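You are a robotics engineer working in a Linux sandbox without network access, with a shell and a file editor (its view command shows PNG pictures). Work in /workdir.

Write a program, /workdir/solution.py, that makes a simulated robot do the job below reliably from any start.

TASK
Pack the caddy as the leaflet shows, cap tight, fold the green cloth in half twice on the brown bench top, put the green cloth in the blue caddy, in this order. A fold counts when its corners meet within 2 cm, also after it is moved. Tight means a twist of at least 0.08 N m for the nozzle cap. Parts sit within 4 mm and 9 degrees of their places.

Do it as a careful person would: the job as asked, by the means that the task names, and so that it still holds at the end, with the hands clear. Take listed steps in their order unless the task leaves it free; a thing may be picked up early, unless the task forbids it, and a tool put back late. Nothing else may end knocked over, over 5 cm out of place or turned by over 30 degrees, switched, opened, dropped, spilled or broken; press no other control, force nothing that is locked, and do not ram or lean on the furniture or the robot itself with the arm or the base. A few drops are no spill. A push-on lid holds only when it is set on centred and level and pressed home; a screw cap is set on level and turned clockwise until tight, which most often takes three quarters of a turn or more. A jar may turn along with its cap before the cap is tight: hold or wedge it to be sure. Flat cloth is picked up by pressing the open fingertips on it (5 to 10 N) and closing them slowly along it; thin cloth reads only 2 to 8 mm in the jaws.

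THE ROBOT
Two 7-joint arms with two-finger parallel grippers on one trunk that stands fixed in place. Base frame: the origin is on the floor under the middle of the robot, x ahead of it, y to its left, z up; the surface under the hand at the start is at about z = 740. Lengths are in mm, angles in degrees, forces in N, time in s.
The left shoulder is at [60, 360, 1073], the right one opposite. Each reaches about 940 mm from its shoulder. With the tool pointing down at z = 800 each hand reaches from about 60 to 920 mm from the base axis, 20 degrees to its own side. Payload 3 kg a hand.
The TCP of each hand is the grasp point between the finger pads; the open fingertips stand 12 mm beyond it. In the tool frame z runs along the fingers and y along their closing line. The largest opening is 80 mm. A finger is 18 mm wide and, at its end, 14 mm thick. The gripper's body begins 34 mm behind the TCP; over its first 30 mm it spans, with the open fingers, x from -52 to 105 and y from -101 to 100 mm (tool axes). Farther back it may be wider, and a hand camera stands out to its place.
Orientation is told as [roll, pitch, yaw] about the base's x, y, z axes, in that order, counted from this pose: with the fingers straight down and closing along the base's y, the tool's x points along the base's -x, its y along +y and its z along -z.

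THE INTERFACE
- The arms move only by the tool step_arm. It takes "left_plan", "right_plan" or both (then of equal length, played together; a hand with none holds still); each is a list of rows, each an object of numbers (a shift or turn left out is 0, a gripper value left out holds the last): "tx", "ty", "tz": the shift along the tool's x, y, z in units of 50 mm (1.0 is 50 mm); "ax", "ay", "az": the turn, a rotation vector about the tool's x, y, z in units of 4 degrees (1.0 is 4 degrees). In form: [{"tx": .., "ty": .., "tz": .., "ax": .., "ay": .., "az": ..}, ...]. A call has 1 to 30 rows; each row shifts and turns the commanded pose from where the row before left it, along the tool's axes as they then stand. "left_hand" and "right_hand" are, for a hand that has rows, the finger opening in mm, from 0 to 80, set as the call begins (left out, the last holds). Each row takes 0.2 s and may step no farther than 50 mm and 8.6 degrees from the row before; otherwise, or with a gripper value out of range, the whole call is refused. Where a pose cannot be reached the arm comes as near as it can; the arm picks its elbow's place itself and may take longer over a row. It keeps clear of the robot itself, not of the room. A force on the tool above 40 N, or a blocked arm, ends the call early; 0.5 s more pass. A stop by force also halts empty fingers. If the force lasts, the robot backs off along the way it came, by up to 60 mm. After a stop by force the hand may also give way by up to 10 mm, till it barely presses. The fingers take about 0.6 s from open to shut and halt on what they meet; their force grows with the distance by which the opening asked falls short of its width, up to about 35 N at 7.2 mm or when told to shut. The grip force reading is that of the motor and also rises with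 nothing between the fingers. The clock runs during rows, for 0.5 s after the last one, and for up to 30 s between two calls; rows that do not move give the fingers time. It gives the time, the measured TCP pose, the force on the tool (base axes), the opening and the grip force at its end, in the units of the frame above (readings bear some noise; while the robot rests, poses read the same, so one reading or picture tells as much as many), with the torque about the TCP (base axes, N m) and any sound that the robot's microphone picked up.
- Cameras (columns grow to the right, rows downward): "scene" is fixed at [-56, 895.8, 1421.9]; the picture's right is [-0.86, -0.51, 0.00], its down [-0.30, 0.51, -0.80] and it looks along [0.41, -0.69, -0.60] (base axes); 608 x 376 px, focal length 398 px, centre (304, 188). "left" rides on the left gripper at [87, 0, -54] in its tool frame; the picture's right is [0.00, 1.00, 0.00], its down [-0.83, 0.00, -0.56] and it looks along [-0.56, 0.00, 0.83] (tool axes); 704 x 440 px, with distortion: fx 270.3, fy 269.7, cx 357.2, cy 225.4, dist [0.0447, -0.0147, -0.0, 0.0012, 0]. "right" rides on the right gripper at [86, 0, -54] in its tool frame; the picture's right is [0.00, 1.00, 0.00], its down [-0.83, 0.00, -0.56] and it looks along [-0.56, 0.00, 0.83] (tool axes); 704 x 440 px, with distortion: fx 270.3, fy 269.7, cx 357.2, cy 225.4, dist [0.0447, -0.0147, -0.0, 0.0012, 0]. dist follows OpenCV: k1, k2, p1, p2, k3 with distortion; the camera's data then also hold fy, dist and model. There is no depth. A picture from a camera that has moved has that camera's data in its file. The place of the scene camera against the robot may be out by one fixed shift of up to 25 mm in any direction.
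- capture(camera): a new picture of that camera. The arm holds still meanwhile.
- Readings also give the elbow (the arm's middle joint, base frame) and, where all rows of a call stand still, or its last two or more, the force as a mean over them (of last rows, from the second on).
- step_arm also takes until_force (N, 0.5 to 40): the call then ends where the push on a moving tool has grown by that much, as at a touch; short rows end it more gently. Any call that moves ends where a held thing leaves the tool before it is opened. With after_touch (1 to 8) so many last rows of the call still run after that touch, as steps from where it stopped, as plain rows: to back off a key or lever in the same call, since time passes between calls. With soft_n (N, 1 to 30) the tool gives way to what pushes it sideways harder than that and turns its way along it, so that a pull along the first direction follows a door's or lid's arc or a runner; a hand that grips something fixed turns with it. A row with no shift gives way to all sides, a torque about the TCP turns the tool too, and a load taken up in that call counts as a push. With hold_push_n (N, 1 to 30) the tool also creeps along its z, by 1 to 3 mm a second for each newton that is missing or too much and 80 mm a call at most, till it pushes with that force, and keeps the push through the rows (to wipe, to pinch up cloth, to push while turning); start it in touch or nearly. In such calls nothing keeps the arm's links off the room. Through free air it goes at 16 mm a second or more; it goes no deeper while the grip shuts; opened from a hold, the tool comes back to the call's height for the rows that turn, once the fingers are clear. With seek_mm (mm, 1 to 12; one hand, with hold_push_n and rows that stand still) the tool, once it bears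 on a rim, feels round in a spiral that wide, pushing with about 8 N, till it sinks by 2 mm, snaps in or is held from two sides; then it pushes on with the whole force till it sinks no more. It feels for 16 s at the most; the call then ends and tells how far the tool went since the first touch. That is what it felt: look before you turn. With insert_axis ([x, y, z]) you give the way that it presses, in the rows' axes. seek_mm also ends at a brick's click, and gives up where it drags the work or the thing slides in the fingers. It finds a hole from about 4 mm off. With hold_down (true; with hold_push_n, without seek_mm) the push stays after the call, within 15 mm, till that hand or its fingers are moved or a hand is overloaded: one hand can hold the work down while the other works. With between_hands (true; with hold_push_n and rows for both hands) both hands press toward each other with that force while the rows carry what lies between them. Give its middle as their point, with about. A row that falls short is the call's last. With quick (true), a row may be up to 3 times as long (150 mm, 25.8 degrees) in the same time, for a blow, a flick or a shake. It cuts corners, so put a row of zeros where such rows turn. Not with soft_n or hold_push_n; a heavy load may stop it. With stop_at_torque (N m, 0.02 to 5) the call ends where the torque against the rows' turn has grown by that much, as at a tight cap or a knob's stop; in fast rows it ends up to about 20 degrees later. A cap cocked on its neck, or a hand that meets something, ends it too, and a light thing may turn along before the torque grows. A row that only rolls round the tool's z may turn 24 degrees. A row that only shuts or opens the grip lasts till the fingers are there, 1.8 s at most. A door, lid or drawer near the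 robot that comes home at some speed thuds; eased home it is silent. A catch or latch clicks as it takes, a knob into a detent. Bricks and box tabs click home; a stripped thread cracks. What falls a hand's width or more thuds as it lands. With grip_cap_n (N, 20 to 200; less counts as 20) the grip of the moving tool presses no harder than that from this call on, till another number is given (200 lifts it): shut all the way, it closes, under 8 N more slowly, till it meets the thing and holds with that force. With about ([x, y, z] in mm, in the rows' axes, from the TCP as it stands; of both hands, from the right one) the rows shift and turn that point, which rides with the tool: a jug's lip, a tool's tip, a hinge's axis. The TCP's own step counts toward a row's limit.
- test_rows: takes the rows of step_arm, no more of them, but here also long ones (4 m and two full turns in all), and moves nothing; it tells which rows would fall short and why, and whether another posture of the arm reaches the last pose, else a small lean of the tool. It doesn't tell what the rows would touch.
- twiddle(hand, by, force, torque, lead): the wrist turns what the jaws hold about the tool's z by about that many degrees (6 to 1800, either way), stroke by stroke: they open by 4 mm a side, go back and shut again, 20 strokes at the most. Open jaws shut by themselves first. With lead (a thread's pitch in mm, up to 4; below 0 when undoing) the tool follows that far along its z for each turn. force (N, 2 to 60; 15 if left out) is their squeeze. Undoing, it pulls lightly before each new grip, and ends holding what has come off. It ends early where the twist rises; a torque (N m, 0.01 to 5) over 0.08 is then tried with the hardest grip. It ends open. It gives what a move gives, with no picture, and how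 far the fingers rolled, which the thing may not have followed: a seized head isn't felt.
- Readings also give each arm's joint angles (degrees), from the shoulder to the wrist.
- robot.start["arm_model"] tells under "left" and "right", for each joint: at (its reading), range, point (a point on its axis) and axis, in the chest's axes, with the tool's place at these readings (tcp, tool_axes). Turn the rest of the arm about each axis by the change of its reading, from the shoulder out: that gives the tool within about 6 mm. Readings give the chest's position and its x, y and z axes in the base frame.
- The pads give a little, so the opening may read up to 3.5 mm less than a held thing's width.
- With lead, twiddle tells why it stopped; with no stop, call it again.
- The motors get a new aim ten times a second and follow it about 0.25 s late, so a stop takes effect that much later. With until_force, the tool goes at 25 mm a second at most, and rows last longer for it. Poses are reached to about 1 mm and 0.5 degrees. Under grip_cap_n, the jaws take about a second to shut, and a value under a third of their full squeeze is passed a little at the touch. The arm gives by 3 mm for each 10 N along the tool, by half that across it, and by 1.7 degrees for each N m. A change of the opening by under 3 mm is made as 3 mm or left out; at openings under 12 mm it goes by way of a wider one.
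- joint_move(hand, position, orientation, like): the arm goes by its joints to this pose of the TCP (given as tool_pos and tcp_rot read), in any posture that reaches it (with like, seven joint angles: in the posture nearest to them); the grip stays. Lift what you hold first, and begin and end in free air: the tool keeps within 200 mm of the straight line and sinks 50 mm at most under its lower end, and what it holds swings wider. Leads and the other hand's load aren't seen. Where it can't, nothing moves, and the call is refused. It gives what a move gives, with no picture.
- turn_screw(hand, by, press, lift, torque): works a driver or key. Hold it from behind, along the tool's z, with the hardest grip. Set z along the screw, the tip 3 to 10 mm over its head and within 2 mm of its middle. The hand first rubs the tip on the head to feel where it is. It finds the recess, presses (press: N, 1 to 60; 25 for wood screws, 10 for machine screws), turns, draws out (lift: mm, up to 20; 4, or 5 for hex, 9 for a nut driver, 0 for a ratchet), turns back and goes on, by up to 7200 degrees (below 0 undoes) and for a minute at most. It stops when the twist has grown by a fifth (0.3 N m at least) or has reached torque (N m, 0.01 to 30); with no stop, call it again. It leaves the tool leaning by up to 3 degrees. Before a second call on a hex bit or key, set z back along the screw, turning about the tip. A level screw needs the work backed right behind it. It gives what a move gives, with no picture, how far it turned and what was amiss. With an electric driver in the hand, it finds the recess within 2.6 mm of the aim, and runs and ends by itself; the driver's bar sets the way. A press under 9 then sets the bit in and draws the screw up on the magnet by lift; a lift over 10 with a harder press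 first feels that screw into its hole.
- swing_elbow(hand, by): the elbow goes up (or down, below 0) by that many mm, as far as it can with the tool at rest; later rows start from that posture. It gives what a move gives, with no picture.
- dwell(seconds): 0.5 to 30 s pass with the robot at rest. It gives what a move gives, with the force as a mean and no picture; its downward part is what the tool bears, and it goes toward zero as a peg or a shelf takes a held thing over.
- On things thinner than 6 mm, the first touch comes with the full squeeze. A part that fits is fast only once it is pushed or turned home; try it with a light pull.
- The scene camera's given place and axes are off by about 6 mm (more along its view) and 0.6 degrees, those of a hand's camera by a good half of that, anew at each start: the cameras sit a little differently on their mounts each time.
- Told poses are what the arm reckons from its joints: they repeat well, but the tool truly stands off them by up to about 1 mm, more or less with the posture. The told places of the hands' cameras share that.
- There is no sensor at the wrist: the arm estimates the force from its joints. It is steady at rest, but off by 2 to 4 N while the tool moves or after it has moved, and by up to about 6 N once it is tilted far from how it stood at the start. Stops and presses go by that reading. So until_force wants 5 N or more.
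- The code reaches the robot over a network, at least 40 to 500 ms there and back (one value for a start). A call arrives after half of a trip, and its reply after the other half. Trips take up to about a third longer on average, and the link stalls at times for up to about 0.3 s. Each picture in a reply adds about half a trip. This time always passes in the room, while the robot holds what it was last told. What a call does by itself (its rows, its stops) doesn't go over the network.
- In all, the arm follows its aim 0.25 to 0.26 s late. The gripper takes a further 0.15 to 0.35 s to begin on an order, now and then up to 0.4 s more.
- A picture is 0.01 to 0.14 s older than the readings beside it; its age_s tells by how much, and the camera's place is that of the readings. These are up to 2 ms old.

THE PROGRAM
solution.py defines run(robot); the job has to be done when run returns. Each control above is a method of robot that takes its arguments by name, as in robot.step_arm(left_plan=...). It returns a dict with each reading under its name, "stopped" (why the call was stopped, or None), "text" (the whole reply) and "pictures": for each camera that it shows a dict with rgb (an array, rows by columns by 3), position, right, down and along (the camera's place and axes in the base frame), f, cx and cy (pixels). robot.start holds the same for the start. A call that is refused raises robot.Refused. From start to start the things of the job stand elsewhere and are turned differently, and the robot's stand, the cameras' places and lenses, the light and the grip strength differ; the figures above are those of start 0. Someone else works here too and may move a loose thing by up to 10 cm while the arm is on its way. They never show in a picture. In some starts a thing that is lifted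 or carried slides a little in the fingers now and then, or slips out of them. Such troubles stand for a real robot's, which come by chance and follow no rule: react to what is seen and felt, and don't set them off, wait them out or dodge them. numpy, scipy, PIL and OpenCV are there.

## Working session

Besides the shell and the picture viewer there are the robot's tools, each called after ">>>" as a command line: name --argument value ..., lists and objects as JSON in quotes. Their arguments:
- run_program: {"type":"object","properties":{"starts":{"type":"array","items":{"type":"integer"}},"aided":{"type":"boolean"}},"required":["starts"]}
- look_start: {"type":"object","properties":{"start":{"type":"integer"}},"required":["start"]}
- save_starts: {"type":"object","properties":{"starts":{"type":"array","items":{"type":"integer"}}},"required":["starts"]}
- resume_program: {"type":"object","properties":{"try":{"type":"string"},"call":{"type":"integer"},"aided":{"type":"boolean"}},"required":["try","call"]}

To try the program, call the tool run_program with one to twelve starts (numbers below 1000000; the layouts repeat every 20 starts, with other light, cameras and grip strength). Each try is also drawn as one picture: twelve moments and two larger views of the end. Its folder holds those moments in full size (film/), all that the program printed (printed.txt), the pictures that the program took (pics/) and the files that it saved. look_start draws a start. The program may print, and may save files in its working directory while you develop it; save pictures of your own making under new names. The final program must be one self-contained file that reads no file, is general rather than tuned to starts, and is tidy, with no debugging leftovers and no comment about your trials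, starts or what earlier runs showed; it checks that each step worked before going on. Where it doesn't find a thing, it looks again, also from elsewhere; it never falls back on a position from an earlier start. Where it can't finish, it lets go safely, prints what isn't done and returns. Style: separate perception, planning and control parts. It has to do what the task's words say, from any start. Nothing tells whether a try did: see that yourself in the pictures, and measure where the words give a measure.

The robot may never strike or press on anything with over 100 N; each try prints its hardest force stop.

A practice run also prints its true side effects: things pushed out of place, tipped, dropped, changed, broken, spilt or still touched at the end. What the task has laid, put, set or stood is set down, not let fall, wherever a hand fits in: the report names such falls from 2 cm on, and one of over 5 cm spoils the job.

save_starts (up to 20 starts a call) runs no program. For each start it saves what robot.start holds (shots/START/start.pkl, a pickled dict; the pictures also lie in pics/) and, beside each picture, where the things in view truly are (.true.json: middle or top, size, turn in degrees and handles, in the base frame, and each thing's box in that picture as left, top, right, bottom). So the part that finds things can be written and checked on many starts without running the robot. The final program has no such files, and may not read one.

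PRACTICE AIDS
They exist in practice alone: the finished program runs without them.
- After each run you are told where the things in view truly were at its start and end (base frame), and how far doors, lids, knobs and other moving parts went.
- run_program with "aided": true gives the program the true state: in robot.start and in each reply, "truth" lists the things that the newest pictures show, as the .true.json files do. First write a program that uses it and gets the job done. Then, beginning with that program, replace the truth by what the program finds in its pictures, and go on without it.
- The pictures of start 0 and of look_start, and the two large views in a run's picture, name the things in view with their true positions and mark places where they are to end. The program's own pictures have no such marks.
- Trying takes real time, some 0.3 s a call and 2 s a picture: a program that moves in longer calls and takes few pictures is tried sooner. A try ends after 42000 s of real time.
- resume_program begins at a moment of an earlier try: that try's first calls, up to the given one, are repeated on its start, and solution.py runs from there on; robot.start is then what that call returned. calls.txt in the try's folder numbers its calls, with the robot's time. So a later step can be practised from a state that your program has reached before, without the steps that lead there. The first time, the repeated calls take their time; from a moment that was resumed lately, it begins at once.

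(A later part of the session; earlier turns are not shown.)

```bash
cd /workdir && cat src/a_geometry.py src/b_models.py
```

```text
"""Pack the caddy as the leaflet shows, fold the green cloth in half twice and lay it in the caddy.

Parts: geometry, models, perception, planning, control, and the job itself.
Lengths are in mm, angles in degrees, places in the base frame.
"""
import contextlib
import copy
import functools
import itertools
from collections import namedtuple

import cv2
import numpy as np
from scipy.spatial import ConvexHull, cKDTree
from scipy.spatial.transform import Rotation

# ======================================================================================
# Geometry
# ======================================================================================

X, Y, UP = np.eye(3)
TOOL_DOWN = np.diag([-1.0, 1.0, -1.0])
norm = np.linalg.norm


def vec(*values):
    return np.array(values, float)


def unit(v):
    return v / np.maximum(norm(v, axis=-1, keepdims=True), 1e-9)


def flat(v):
    return np.asarray(v, float) * [1, 1, 0]


def heading(v):
    return np.degrees(np.arctan2(v[1], v[0]))


def direction(angle):
    return vec(np.cos(np.radians(angle)), np.sin(np.radians(angle)), 0)


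def wrap(angle, period=360):
    return (angle + period / 2) % period - period / 2


def rotation(vector):
    """Matrix of a rotation vector given in degrees."""
    return cv2.Rodrigues(np.radians(np.asarray(vector, float)))[0]


def rotation_vector(matrix):
    return np.degrees(cv2.Rodrigues(matrix)[0].ravel())


def turn(axis, angle):
    return rotation(unit(axis) * angle)


def blend(first, second, share):
    return first @ rotation(rotation_vector(first.T @ second) * share)


def tool_axes(yaw, tilt=0):
    """Fingers down at this yaw; a positive tilt leans the wrist toward the camera's side."""
    return turn(UP, yaw) @ TOOL_DOWN @ turn(Y, -tilt)


class Pose:
    """A place p and axes R (as columns). `a @ b` chains two poses or carries points."""

    def __init__(self, p=(0, 0, 0), R=np.eye(3)):
        self.p, self.R = np.array(p, float), R

    def __matmul__(self, other):
        if isinstance(other, Pose):
            return Pose(self.p + self.R @ other.p, self.R @ other.R)
        return self.p + np.asarray(other, float) @ self.R.T

    def __add__(self, shift):
        return Pose(self.p + shift, self.R)

    def inverse(self):
        return Pose(-self.p @ self.R, self.R.T)

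    def back(self, distance):
        return self + self.R[:, 2] * -distance

    def at_height(self, z):
        return self + UP * (z - self.p[2])

    def toward(self, other, share):
        return Pose(self.p + (other.p - self.p) * share, blend(self.R, other.R, share))

    def steps_to(self, other, length, angle):
        """Poses up to the other one, no more than this length and angle apart."""
        count = max(norm(other.p - self.p) / length, norm(rotation_vector(self.R.T @ other.R)) / angle, 1)
        count = int(np.ceil(count))
        return [self.toward(other, k / count) for k in range(1, count + 1)]

# ======================================================================================
# Models: the shapes of the things and of the hand
# ======================================================================================

BENCH = 740.0
CAMERA = vec(87, 0, -54)

Edges = namedtuple("Edges", "points tangents first second weights")


def edge_samples(start, end, first, second, spacing=3.0):
    """Points along an edge between two faces with the given normals."""
    length = norm(end - start)
    count = max(1, int(length / max(spacing, length / 24)))
    points = start + np.outer((np.arange(count) + 0.5) / count, end - start)
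    same = [np.tile(v, (count, 1)) for v in (unit(end - start), first, second)]
    return Edges(points, *same, np.full(count, min(length / count / spacing, 1.0)))


def joined(edges):
    return Edges(*(np.concatenate(column) for column in zip(*edges)))


def faces_eye(a, b, bend):
    """Whether an edge shows, by the cosines of its two faces toward the eye and toward each other."""
    return ((a > 0) != (b > 0)) | ((a > 0.1) & (b > 0.1) & ((bend < 0.5) | (bend > 0.9999)))


class Solid:
    """A convex body of one colour."""

    def __init__(self, corners, colour=None):
        self.hull = hull = ConvexHull(corners)
        self.corners, self.colour = hull.points[hull.vertices], colour
        self.planes = np.unique(hull.equations.round(5), axis=0)

    def edges(self):
        hull, found = self.hull, []
        for face, neighbours in enumerate(hull.neighbors):
            for k, other in enumerate(neighbours):
                first, second = hull.equations[[face, other], :3]
                if face < other and first @ second < 0.9999:
                    found.append(edge_samples(*hull.points[np.delete(hull.simplices[face], k)], first, second))
        return joined(found)

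    def distance(self, points):
        return (points @ self.planes[:, :3].T + self.planes[:, 3]).max(-1)

    def hides(self, points, eye, depth=0.3):
        """Whether the sight lines from the points to the eye pass through the body."""
        near = points @ self.planes[:, :3].T + self.planes[:, 3] + depth
        far = eye @ self.planes[:, :3].T + self.planes[:, 3] + depth
        share = near / np.where(np.abs(near - far) < 1e-9, 1e-9, near - far)
        enter = np.where(near > 0, np.where(far > 0, 2, share), 0).max(-1)
        return enter < np.where((near <= 0) & (far > 0), share, 1).min(-1)

    def surface(self, spacing):
        points = []
        for triangle in self.hull.points[self.hull.simplices]:
            n = int(norm(triangle - np.roll(triangle, 1, 0), axis=1).max() / spacing) + 1
            i, j = np.triu_indices(n + 1)
            points.append(np.stack([i, j - i, n - j], 1) / n @ triangle)
        points = np.vstack([self.corners] + points)
        return points[np.unique((points / spacing * 1.3).round(), axis=0, return_index=True)[1]]


def box(xs, ys, zs, colour=None):
    return Solid(list(itertools.product(xs, ys, zs)), colour)


def ring(radius, z, centre=(0, 0), sides=24):
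    return [direction(a) * radius + (*centre, z) for a in np.arange(sides) * 360 / sides]


def lathe(profile, colour=None, sides=24):
    return Solid([p for radius, z in profile for p in ring(radius, z, sides=sides)], colour)


def rectangle(half_x, half_y, z, centre=(0, 0)):
    return [vec(centre[0] + a * half_x, centre[1] + b * half_y, z) for a, b in ((1, 1), (-1, 1), (-1, -1), (1, -1))]


class Shape:
    """Solids in one frame, with the outlines of holes in their level faces."""

    def __init__(self, solids, holes=(), spacing=4):
        self.solids = solids
        rims = [edge_samples(a, b, UP, UP, 2.0) for hole in holes for a, b in zip(hole, hole[1:] + hole[:1])]
        self.edges = joined([solid.edges() for solid in solids] + rims)
        self.corners = np.vstack([solid.corners for solid in solids])
        self.points = np.vstack([solid.surface(spacing) for solid in solids])
        self.sparse_edges = Edges(*(column[::len(column) // 120 + 1] for column in self.edges))
        low, high = solids[0].corners.min(0), solids[0].corners.max(0)
        self.core = low + (high - low) * list(itertools.product((0.25, 0.75), (0.25, 0.75), (0.15, 0.5, 0.85)))

    def distance(self, points):
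        return np.min([solid.distance(points) for solid in self.solids], axis=0)

    def hides(self, points, eye, depth=0.3):
        return np.any([solid.hides(points, eye, depth) for solid in self.solids], axis=0)

    def visible_edges(self, eye):
        """Samples of the outlines and sharp creases that can be seen from the eye."""
        e = self.edges
        sight = unit(eye - e.points)
        keep = faces_eye((sight * e.first).sum(1), (sight * e.second).sum(1), (e.first * e.second).sum(1))
        keep[keep] = ~self.hides(e.points[keep], eye)
        return Edges(*(column[keep] for column in e))


HAND_BODY = [Solid([(side * x, y, z) for side in (1, -1) for y in (-101, 101)
                    for x, z in ((18, -34), (21, -70), (32, -90), (32, -110))]),
             box((-52, -20), (-17, 17), (-83, -48)),
             box((74, 110), (-17, 17), (-84, -52)),
             box((20, 100), (-20, 20), (-112, -80)),
             lathe([(46, -110), (62, -125), (62, -260)], sides=8)]


@functools.lru_cache(None)
def finger_shape(opening):
    half = opening / 2
    tips = [box((-9, 9), (side * half, side * (half + 14)), (-10, 12)) for side in (1, -1)]
    knuckles = [Solid([(x, side * (half + y), z) for x in (-10.5, 10.5)
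                       for y, z in ((2, -10), (16, -10), (27, -25), (27, -36), (2, -36))]) for side in (1, -1)]
    return Shape(tips + knuckles, spacing=40)


class FingerMarks:
    """The crisp edges of the wide open fingertips, which the hand's camera always has in sight."""

    LINES = (((9, 42, 9.6), (9, 53, 9.6)), ((9, 49.2, -5), (9, 49.2, 7)), ((9, 54, -5), (9, 54, 8)),
             ((-8, 41.5, -5.7), (-8, 47, -5.7)), ((-7, 48.2, -5.7), (8, 48.2, -5.7)))

    def visible_edges(self, eye):
        return joined([edge_samples(*np.multiply(line, (1, side, 1)), X, X, 1.5)
                       for line in self.LINES for side in (1, -1)])


@functools.lru_cache(None)
def hand_shape(opening):
    """The gripper in its tool frame."""
    return Shape(finger_shape(opening).solids + HAND_BODY, spacing=40)


Grasp = namedtuple("Grasp", "pose width cost")


def holds(height, closing, width, cost, short=0, tilts=range(-90, 91, 10)):
    """Grasps across a part's axis at this height, with the closing line at this heading."""
    return [Grasp(Pose(UP * height, tool_axes(closing - 90, tilt)).back(short), width, cost) for tilt in tilts]


class Part:
    """A thing to pack. Its frame stands at the middle of its foot, as it is to sit in the caddy.

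    twins: turns that leave it looking the same. rests: the ways it can lie on a level top.
    """

    def __init__(self, name, solids, twins, rests, grasps):
        self.name, self.shape, self.twins, self.rests = name, Shape(solids, spacing=3), twins, rests
        self.height = self.shape.corners[:, 2].max()
        self.middle, self.heart = UP * self.height / 2, UP * self.shape.points[:, 2].mean()
        self.grasps = [grasp for grasp in grasps if self.clears_hand(grasp)]

    def yaws(self, rest, step):
        """The turns about the upright in which the part looks different when it rests that way."""
        alike = sum(np.allclose(rest.R[2] @ twin.R, rest.R[2], atol=0.01) for twin in self.twins)
        return range(0, 360 // alike, step)

    def clears_hand(self, grasp):
        points = grasp.pose.inverse() @ self.shape.points
        bulges = (np.abs(points[:, 1]) > grasp.width / 2 + 1) & (np.abs(points[:, 0]) < 9) & (points[:, 2] < 12)
        return not bulges.any() and min(solid.distance(points).min() for solid in HAND_BODY) > 2.5


def spins(count):
    return [Pose(R=turn(UP, 360 * k / count)) for k in range(count)]


def lying(axis, height, middle):
    """On its side, with this point of its axis over the origin."""
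    R = turn(axis, 90)
    return Pose(UP * height - R @ UP * middle, R)


def rounded_block(half, radius, height, colour):
    arc = [direction(a) * radius + np.sign(direction(a // 90 * 90 + 45)) * (half - radius)
           for quarter in range(0, 360, 90) for a in quarter + vec(0, 30, 60, 89.9)]
    levels = [(z, cut) for low, cut in ((0, 1), (0.3, 0.3), (1, 0)) for z in (low * radius, height - low * radius)]
    return Solid([p * (1 - cut * radius / half) + UP * z for p in arc for z, cut in levels], colour)


BOTTLE = Part("bottle", [rounded_block(22, 4, 85, "white"), lathe([(19.8, 85), (11.5, 95.5)]),
                         lathe([(10.5, 95.5), (10.5, 110)])],
              spins(4), [Pose(), lying(Y, 22, 55)], holds(78, 90, 44, 0) + holds(64, 90, 44, 2))
CAP = Part("cap", [lathe([(14.9, 0), (14.9, 16.1)], "red"), lathe([(4.5, 16.1), (1.9, 40)])],
           spins(24), [lying(Y, 15, 20), Pose()], holds(9.5, 90, 30, 0))
BRUSH = Part("brush", [lathe([(7.9, 0), (7.9, 72)], "orange"), lathe([(8.3, 72), (8.3, 98)]),
                       lathe([(8.3, 98), (11.3, 116.7), (9.6, 126)])],
             spins(24), [Pose(), lying(Y, 9, 63)], holds(80, 90, 16, 0) + holds(76, 90, 16, 2, 4.5))
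PENCIL = Part("pencil", [box((-3.9, 3.9), (-6.8, 6.8), (0, 104), "yellow"), lathe([(4, 104), (0.5, 121.5)], sides=8)],
              spins(2), [Pose(), lying(Y, 4, 61)],
              holds(92, 90, 14, 0) + holds(92, 0, 8, 2) + holds(90, 90, 14, 3, 9.5))
PAD = Part("pad", [box((-6, 6), (-20, 20), (0, 60), "wood")],
           spins(2) + [spin @ Pose(UP * 60, turn(Y, 180)) for spin in spins(2)],
           [Pose(), lying(Y, 6, 30), lying(X, 20, 30)],
           holds(55, 90, 40, 0) + holds(54, 0, 12, 1) + holds(52, 90, 40, 3, 7.5))

FLOOR, INSERT_TOP, WALL_TOP = 6.0, 30.0, 42.0
INSERT_Y = -110.0
SOCKETS = {"bottle": 93.5, "brush": 36.3, "pencil": -6.6, "first pad": -50.0, "second pad": -95.0}
PARTS = {"bottle": BOTTLE, "cap": CAP, "brush": BRUSH, "pencil": PENCIL, "first pad": PAD, "second pad": PAD}
CADDY = Shape([box((-131, -125), (-148, 148), (0, WALL_TOP)), box((125, 131), (-148, 148), (0, WALL_TOP)),
               box((-126, 126), (-148, -142), (0, WALL_TOP)), box((-126, 126), (142, 148), (0, WALL_TOP)),
               box((-126, 126), (-78, -72), (0, WALL_TOP)), box((-125, 125), (-142, -78), (0, INSERT_TOP)),
               box((-125, 125), (-72, 142), (0, FLOOR))],
              [rectangle(23.3, 23.3, INSERT_TOP, (SOCKETS["bottle"], INSERT_Y)),
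               ring(8.8, INSERT_TOP, (SOCKETS["brush"], INSERT_Y)),
               rectangle(5, 8, INSERT_TOP, (SOCKETS["pencil"], INSERT_Y)),
               rectangle(7, 21.2, INSERT_TOP, (SOCKETS["first pad"], INSERT_Y)),
               rectangle(7, 21.2, INSERT_TOP, (SOCKETS["second pad"], INSERT_Y))], spacing=6)
COMPARTMENT = vec(0, 35, FLOOR)
CAP_SEAT, CAP_LOOSE = 96.0, 6.0

RACK_FLOOR, RACK_TOP = 5.0, 23.0
RACK_SLOTS = ((BRUSH, 65.0), (PENCIL, 19.0), (PAD, -26.0), (PAD, -71.0))
RACK = Shape([box((-97, 97), (-26.3, 26.3), (0, RACK_TOP), "wood")],
             [rectangle(7, 21.2, RACK_TOP, (x, 0)) for part, x in RACK_SLOTS if part is PAD], spacing=6)
LEAFLET = Shape([Solid([(x, y, z) for y in (-210, 210) for x, z in ((0, 0), (153, 265), (193, 0))], "white")],
                spacing=12)
```

```bash
cd /workdir && cat src/c_perception.py
```

```text
# ======================================================================================
# Perception
# ======================================================================================

BENCH_CHROMA = (0.21, 0.13)
COLOURS = {"red": ((0.7, 0.02), (1.7, 0.35), 0.15), "orange": ((0.57, 0.68), (0.74, 1.0), 0.08),
           "yellow": ((0.25, 0.85), (0.37, 1.8), 0.12), "wood": ((0.13, 0.21), (0.5, 0.75), 0.05),
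           "white": ((-0.02, -0.02), (0.13, 0.16), 0.04), "bench": ((-0.04, -0.05), (0.4, 0.3), 0.045)}


class View:
    """A picture from a hand's camera, and the bodies (shape, pose) that block part of it."""

    def __init__(self, picture, mount, tool, opening):
        self.rgb, self.tool = picture["rgb"].astype(np.float32), tool
        self.told = Pose(picture["position"], np.array([picture[k] for k in ("right", "down", "along")]).T)
        self.pose = self.told @ mount
        self.focal = vec(picture["f"], picture.get("fy", picture["f"]))
        self.centre = vec(picture["cx"], picture["cy"]) - 0.5
        self.lens = np.array(picture.get("dist", np.zeros(5)), float)
        self.blockers, self.maps = [(finger_shape(round(opening)), tool)], {}
        levels = np.log(cv2.GaussianBlur(self.rgb, (0, 0), 0.8) + 6)
        self.chroma = levels[..., :2] - levels[..., 1:]

    def mounted(self, mount):
        view = copy.copy(self)
        view.pose = self.told @ mount
        return view

    def among(self, bodies, fingers=True):
        view = copy.copy(self)
        view.blockers = self.blockers * fingers + list(bodies)
        return view

    def pixels(self, points, pose=None):
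        local = (pose or self.pose).inverse() @ points
        depth = np.maximum(local[..., 2], 1e-3)
        x, y = (np.clip(local[..., k] / depth, -1.6, 1.6) for k in (0, 1))
        k1, k2, p1, p2, k3 = self.lens
        r = x * x + y * y
        gain = 1 + r * (k1 + r * (k2 + r * k3))
        bent = [x * gain + 2 * p1 * x * y + p2 * (r + 2 * x * x), y * gain + 2 * p2 * x * y + p1 * (r + 2 * y * y)]
        return np.stack(bent, -1) * self.focal + self.centre

    def on_level(self, pixels, z):
        """Where the sight lines of the pixels meet the height z."""
        pixels = np.asarray(pixels, float)
        plain = cv2.undistortPoints(((pixels - self.centre) / self.focal).reshape(-1, 1, 2), np.eye(3), self.lens)
        rays = np.c_[plain[:, 0], np.ones(len(plain))] @ self.pose.R.T
        points = self.pose.p + rays * ((z - self.pose.p[2]) / np.minimum(rays[:, 2:], -1e-3))
        return points.reshape(pixels.shape[:-1] + (3,))

    def within(self, pixels, margin=3):
        return ((pixels >= margin) & (pixels <= np.array(self.rgb.shape[1::-1]) - 1 - margin)).all(-1)

    def sample(self, pixels, image=None):
        """Values of the picture, or of a map of it, at a table of pixels."""
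        image = self.rgb if image is None else image
        return cv2.remap(image, pixels.astype(np.float32), None, cv2.INTER_LINEAR, borderMode=cv2.BORDER_REPLICATE)

    def tint(self, colour):
        """A map of how well the pixels agree with a colour."""
        if colour not in self.maps:
            start, end, width = map(np.float32, COLOURS[colour])
            offset, span = self.chroma - start, end - start
            offset -= np.clip(offset @ span / (span @ span), 0, 1)[..., None] * span
            self.maps[colour] = np.exp(-(offset ** 2).sum(2) / (2 * width ** 2))
        return self.maps[colour]

    def edge_map(self, radius):
        """For eight directions, maps of where a lone edge of that direction lies within the radius."""
        if radius not in self.maps:
            levels = np.log(cv2.GaussianBlur(self.rgb, (0, 0), 0.9) + 20)
            gx, gy = (cv2.Sobel(levels, cv2.CV_32F, *order) / 8 for order in ((1, 0), (0, 1)))
            across = np.array([norm(gy * np.cos(a) - gx * np.sin(a), axis=2) for a in np.arange(8) * np.pi / 8])
            edges = np.clip(across / 0.05 - 0.4, 0, 1) * (across > 0.9 * across.max(0))
            disc = cv2.getStructuringElement(cv2.MORPH_ELLIPSE, (2 * radius + 1,) * 2)
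            edges = np.array([cv2.GaussianBlur(cv2.dilate(np.float32(e), disc), (0, 0), radius) for e in edges])
            self.maps[radius] = np.float16(edges - edges.mean(0))
        return self.maps[radius]

    def shows(self, points):
        seen = self.within(self.pixels(points))
        for shape, pose in self.blockers:
            if seen.any():
                into = pose.inverse()
                seen[seen] = ~shape.hides(into @ points[seen], into @ self.pose.p, depth=-1)
        return seen


Match = namedtuple("Match", "points targets normals weights found")


def match_edges(view, shape, pose, reach):
    """For each visible edge sample of the shape, the likeliest edge in the picture within reach pixels."""
    edges = shape.visible_edges(pose.inverse() @ view.pose.p)
    seen = view.shows(pose @ edges.points)
    points, tangents, weights = edges.points[seen], edges.tangents[seen], edges.weights[seen]
    if not len(points):
        return Match(points, np.zeros((0, 2)), np.zeros((0, 2)), weights, weights)
    spots = view.pixels(pose @ points)
    along = view.pixels(pose @ (points + tangents)) - spots
    weights = weights * np.minimum(norm(along, axis=1), 1)
    along = unit(along)
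    normals = along[:, ::-1] * [1, -1]
    offsets = np.arange(-reach - 1.5, reach + 1.6, 0.5)
    lines = spots[:, None] + offsets[:, None] * normals[:, None]
    colours = np.mean([view.sample(lines + along[:, None] * k) for k in (-1.5, -0.5, 0.5, 1.5)], axis=0)
    slope = norm(colours[:, 4:] + colours[:, 3:-1] - colours[:, 1:-3] - colours[:, :-4], axis=2) / 2
    left, middle, right = slope[:, :-2], slope[:, 1:-1], slope[:, 2:]
    offsets = offsets[3:-3]
    merit = (middle >= left) * (middle > right) * middle * np.exp(-0.7 * (offsets / reach) ** 2)
    row, best = np.arange(len(points)), merit.argmax(1)
    left, middle, right = left[row, best], middle[row, best], right[row, best]
    offset = offsets[best] + np.clip(0.25 * (right - left) / np.maximum(2 * middle - left - right, 1e-3), -0.3, 0.3)
    level = norm(colours.mean(1), axis=1)
    found = np.clip((merit[row, best] / (level * 0.05 + 3) - 0.6) / 1.4, 0, 1)
    return Match(points, spots + offset[:, None] * normals, normals, weights, found)


def misses(view, match, pose, camera=None):
    return ((view.pixels(pose @ match.points, camera) - match.targets) * match.normals).sum(1)


def fit(sights, spread, reaches, mounted=None):
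    """Parameters x, of the given prior spread, for which each sight (view, shape, posed(x)) fits the picture's edges.

    With mounted(x), the camera's offset on its mount is fitted too. Also gives the share of edges found.
    """
    x, spread = np.zeros(len(spread)), np.array(spread, float)

    def residuals(x):
        return np.concatenate([misses(view, match, posed(x), mounted and view.told @ mounted(x))
                               for (view, _, posed), match in zip(sights, matches)])

    for reach in reaches:
        for view, _, _ in sights if mounted else ():
            view.pose = view.told @ mounted(x)
        matches = [match_edges(view, shape, posed(x), reach) for view, shape, posed in sights]
        weights, found = (np.concatenate([getattr(m, name) for m in matches]) for name in ("weights", "found"))
        error = residuals(x)
        slopes = np.stack([(residuals(x + step) - error) / 0.01 for step in np.eye(len(x)) * 0.01], 1)
        step = np.zeros(len(x))
        for scale in (reach, reach / 2, reach / 3, reach / 4):
            trust = weights * found / (1 + ((error + slopes @ step) / scale) ** 2) ** 2
            step = -np.linalg.solve(slopes.T * trust @ slopes + np.diag(spread ** -2),
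                                    slopes.T * trust @ error + x / spread ** 2)
        x = x + step
    hits = weights * found * np.exp(-(residuals(x) / 1.2) ** 2)
    return x, hits.sum() / (weights.sum() + 3)


def best_fit(results):
    """Of results that end in a quality, the best one."""
    return max(results, key=lambda result: result[-1], default=(None, 0))


def shifted(pose, x):
    """The pose moved by x[:3] and turned about its own place by x[3:], in base axes."""
    return Pose(pose.p + x[:3], rotation(x[3:6]) @ pose.R)


def slid(pose, x):
    """The pose moved and turned on its support."""
    return shifted(pose, vec(x[0], x[1], 0, 0, 0, x[2]))


RESTING, LOOSE = (8, 8, 0.3, 0.1, 0.1, 8), (8, 8, 4, 4, 4, 8)


def refine(views, shape, pose, reaches=(5, 3, 2, 2), spread=RESTING):
    """A pose fitted to the pictures, and the share of edges found."""
    x, quality = fit([(view, shape, lambda x: shifted(pose, x)) for view in views], spread, reaches)
    return shifted(pose, x), quality


def refine_grasp(view, part, grasp):
    """The grasp as the picture shows it, and the share of edges found. The part may have slid between the pads."""
    def attempt(start, spread, reaches, bonus=0):
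        def held(x):
            return Pose(start[:3] + x[:3], rotation(start[3:] + x[3:])) @ grasp.pose.inverse()

        x, quality = fit([(view, part.shape, lambda x: view.tool @ held(x))], spread, reaches)
        return grasp._replace(pose=held(x).inverse()), quality + bonus

    found = attempt(np.zeros(6), (0.8, 0.3, 0.8, 0.3, 0.6, 0.5), (5, 3, 2, 2), bonus=0.05)
    if found[1] < 0.7:
        starts = itertools.product((-5, 0, 5), [0], (-4, 0, 5, 10), [0], (-14, -7, 0, 7, 14), [0])
        found = best_fit([found] + [attempt(vec(*start), (3, 0.3, 3, 0.3, 4, 0.5), (9, 5, 3, 2)) for start in starts])
    return found


def calibrate(views, caddy, bodies=()):
    """The true seat of the views' camera on its mount, the caddy's pose, and how well they fit the pictures."""
    def attempt(views, mount, pose, spread, reaches):
        def mounted(x):
            return mount @ Pose(x[:3], rotation(x[3:6]))

        sights = [(view.among([], fingers=False), FingerMarks(), lambda x, view=view: view.tool) for view in views]
        sights += [(view.among(bodies), CADDY, lambda x: shifted(pose, x[6:])) for view in views if pose]
        x, quality = fit(sights, spread, reaches, mounted)
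        return mounted(x), pose and shifted(pose, x[6:]), quality

    mount = best_fit(attempt(views[:2], Pose(shift), None, (4, 4, 6, 0.01, 0.01, 0.01), (8, 5, 3, 2))
                     for shift in itertools.product((-6, -2, 2, 6), (-6, -2, 2, 6), (-7, 0, 7)))[0]
    spread = (1.5, 1.5, 1.5, 0.4, 0.4, 0.4, 5, 5, 0.5, 0.02, 0.02, 2)
    return best_fit(attempt(views, mount, caddy + shift, spread, (6, 4, 3, 2, 2, 2))
                    for shift in grid((-5, 6), (-5, 6), 5))


class Scene:
    """Where the things are, as last seen."""

    SHAPES = {"caddy": CADDY, "rack": RACK, "leaflet": LEAFLET, **{name: part.shape for name, part in PARTS.items()}}

    def __init__(self):
        self.poses = {}
        self.clutter = np.zeros((0, 3))

    def bodies(self, *without):
        return [(self.SHAPES[name], pose) for name, pose in self.poses.items() if name not in without]

    def clouds(self, *without):
        return [pose @ shape.points for shape, pose in self.bodies(*without)] + [self.clutter]

    def seat(self, name):
        if name == "cap":
            return self.poses["bottle"] + UP * CAP_SEAT
        return self.poses["caddy"] @ Pose((SOCKETS[name], INSERT_Y, FLOOR))

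    def seated(self, name):
        if name not in self.poses or (name == "cap" and not self.seated("bottle")):
            return False
        offsets = [self.seat(name).inverse() @ self.poses[name] @ twin for twin in PARTS[name].twins]
        return any(norm(offset.p) < 3.5 and norm(rotation_vector(offset.R)) < 8.5 for offset in offsets)

    def refit(self, name, views, **options):
        return refine([view.among(self.bodies(name)) for view in views], self.SHAPES[name], self.poses[name], **options)


def blobs(mask, count):
    """The pixels of the largest connected patches of a mask."""
    _, labels, stats, _ = cv2.connectedComponentsWithStats(mask.astype(np.uint8), connectivity=4)
    order = np.argsort(-stats[1:, cv2.CC_STAT_AREA])[:count] + 1
    return [np.argwhere(labels == k)[:, ::-1] for k in order]


def find_caddy(view):
    """The caddy's pose, by its blue floor, and how well it fits the picture."""
    guesses = []
    for pixels in blobs((view.chroma.sum(2) < -0.33) & (view.chroma[..., 1] < -0.1), 3):
        outline = view.on_level(cv2.convexHull(pixels)[:, 0], BENCH + WALL_TOP)
        (x, y), size, angle = cv2.minAreaRect(outline[:, :2].astype(np.float32))
        if min(size) > 100 and max(size) < 330:
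            for yaw in angle + np.arange(4) * 90:
                guess = Pose((x, y, BENCH), turn(UP, yaw)) @ Pose(-flat(COMPARTMENT))
                guesses.append(refine([view], CADDY, guess, (12, 8, 5, 3, 2), LOOSE))
    pose, quality = best_fit(guesses)
    return pose and Pose(flat(pose.p) + UP * BENCH, turn(UP, heading(pose.R[:, 0]))), quality


def balance(views, caddy):
    """Takes the colour cast out of the views, by the bench around the caddy."""
    spots = caddy @ grid((-170, 250), (-200, 200), 10)
    spots = spots[CADDY.distance(caddy.inverse() @ spots) > 15]
    samples = [view.sample(view.pixels(spots[view.among([(CADDY, caddy)]).shows(spots)])[None], view.chroma)[0]
               for view in views]
    cast = np.float32(np.median(np.vstack(samples), axis=0) - BENCH_CHROMA)
    for view in views:
        view.chroma, view.maps = view.chroma - cast, {}


def grid(xs, ys, step):
    x, y = np.meshgrid(np.arange(*xs, step, float), np.arange(*ys, step, float))
    return np.stack([x.ravel(), y.ravel(), 0 * x.ravel()], 1)


def chunks(points, size=1500):
    return [points[first:first + size] for first in range(0, len(points), size)]


def tinted(views, colour, points):
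    """How well a table of points has the colour, over the views that frame them."""
    total, count = 0, 0.5
    for view in views:
        pixels = view.pixels(points)
        inside = view.within(pixels)
        total, count = total + inside * view.sample(pixels, view.tint(colour)), count + inside
    return total / count


def outlined(views, shape, R, places, radius):
    """How well the pictures show the outline of the shape, turned by R, at each of the places."""
    points, tangents, first, second = (column @ R.T for column in shape.sparse_edges[:4])
    total, count = 0, 1
    for view in views:
        sight = unit(view.pose.p - places - points.mean(0))
        owner, edge = np.nonzero(faces_eye(sight @ first.T, sight @ second.T, (first * second).sum(1)))
        spots = places[owner] + points[edge]
        pixels = view.pixels(spots)
        along = view.pixels(spots + tangents[edge]) - pixels
        inside, weight = view.within(pixels), np.minimum(norm(along, axis=1), 1)
        column, row = (pixels * inside[:, None]).round().astype(int).T
        found = view.edge_map(radius)[(heading(along.T) / 22.5).round().astype(int) % 8, row, column]
        total = total + np.bincount(owner, found * inside * weight, len(places))
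        count = count + np.bincount(owner, np.where(inside, 1, 0.3) * weight, len(places))
    return total / count


def search(views, shape, rest, spots, yaws, radius=1, most=6):
    """The likeliest poses of a shape that rests in the given way, with its coloured middle over one of the spots."""
    colour, core = shape.solids[0].colour, rest @ shape.core
    middle = core.mean(0)
    spots = np.vstack([some[tinted(views, colour, some[None] + UP * middle[2])[0] > 0.4] for some in chunks(spots)])
    found = []
    for yaw, some in itertools.product(yaws, chunks(spots)):
        pose = Pose(R=turn(UP, yaw)) @ (rest + -flat(middle))
        colours = tinted(views, colour, some[:, None] + pose @ shape.core).mean(1)
        some, colours = some[colours > 0.4], colours[colours > 0.4]
        if len(some):
            scores = outlined(views, shape, pose.R, some + pose.p, radius) + 0.3 * colours
            found += [(scores[k], some[k], yaw, pose) for k in np.argsort(-scores)[:20]]
    chosen = []
    for _, spot, yaw, pose in sorted(found, key=lambda item: -item[0]):
        if len(chosen) < most and all(norm(spot - s) > 7 * radius or abs(wrap(yaw - y)) > 25 for s, y, _ in chosen):
            chosen.append((spot, yaw, pose + spot))
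    return [pose for _, _, pose in chosen]


class Finder:
    """Searches several views of the bench for things, and enters them into the scene."""

    def __init__(self, scene, views):
        self.scene, self.views = scene, views
        balance(views, scene.poses["caddy"])

    def spots(self, step, room):
        """Points on the bench and on the caddy's floor around which no known thing stands within the room."""
        caddy = self.scene.poses["caddy"]
        spots = grid((-190, 520), (-400, 330), step)
        spots[CADDY.distance(spots + UP * 2) < 0] += UP * FLOOR
        spots = caddy @ spots
        for shape, pose in self.scene.bodies():
            spots = spots[shape.distance(pose.inverse() @ (spots + UP * (room + 2))) > room]
        return spots

    def best(self, name, guesses, reaches=(5, 3, 2, 2)):
        shape, found = Scene.SHAPES[name], []
        views = [view.among(self.scene.bodies(name)) for view in self.views]
        for guess in guesses:
            pose, quality = refine(views, shape, guess, reaches)
            colour = tinted(views, shape.solids[0].colour, (pose @ shape.core)[None]).mean()
            found.append((pose, quality * min(colour / 0.4, 1)))
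        return best_fit(found)

    def fixture(self, name):
        """Finds a large thing that stands about square to the caddy."""
        found = self.best(name, [self.scene.poses.pop(name)] if name in self.scene.poses else [])
        if found[1] < 0.4:
            yaws = heading(self.scene.poses["caddy"].R[:, 0]) + np.arange(-21, 22, 3)
            guesses = search(self.views, Scene.SHAPES[name], Pose(), self.spots(7, 15), yaws, radius=3, most=8)
            found = best_fit([found, self.best(name, guesses, (10, 6, 4, 2, 2))])
        return self.enter(name, *found, least=0.3)

    def slots(self, part):
        """The free slots and sockets that the part may stand in."""
        poses = self.scene.poses
        slots = [self.scene.seat(name) for name in PARTS if PARTS[name] is part and (name != "cap" or "bottle" in poses)]
        if "rack" in poses:
            slots += [poses["rack"] @ Pose((x, 0, RACK_FLOOR)) for kind, x in RACK_SLOTS if kind is part]
        taken = [pose.p for name, pose in poses.items() if name in PARTS]
        return [slot for slot in slots if all(norm(slot.p - place) > 10 for place in taken)]

    def part(self, name):
        part = PARTS[name]
        known = [self.scene.poses.pop(name)] if name in self.scene.poses else []
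        found = self.best(name, known + self.slots(part))
        for rest in part.rests:
            if found[1] < 0.55:
                guesses = search(self.views, part.shape, rest, self.spots(3, 3), part.yaws(rest, 15))
                found = best_fit([found, self.best(name, guesses)])
        return self.enter(name, *found, least=0.42)

    def enter(self, name, pose, quality, least):
        if quality > least:
            self.scene.poses[name] = pose
        return quality > least

    def clutter(self):
        """Points, up to the caddy's height, where something unknown may stand beside the caddy."""
        levels = np.arange(6, WALL_TOP + 1, 6)
        points = self.scene.poses["caddy"] @ (grid((-170, 450), (-480, -150), 4) + levels[:, None, None] * UP)
        bare, odd = False, 0
        for view in self.views:
            unknown = np.ones(view.rgb.shape[:2], np.uint8)
            for shape, pose in view.blockers + self.scene.bodies():
                for solid in shape.solids:
                    cv2.fillConvexPoly(unknown, cv2.convexHull(np.int32(view.pixels(pose @ solid.corners))), 0)
            pixels = view.pixels(points)
            seen = view.within(pixels) & (view.sample(pixels, cv2.erode(unknown, np.ones((7, 7)))) > 0)
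            bench = view.sample(pixels, view.tint("bench")) > 0.4
            bare, odd = bare | (seen & bench), odd + (seen & ~bench)
        return points[~bare & (odd >= 2)]
```

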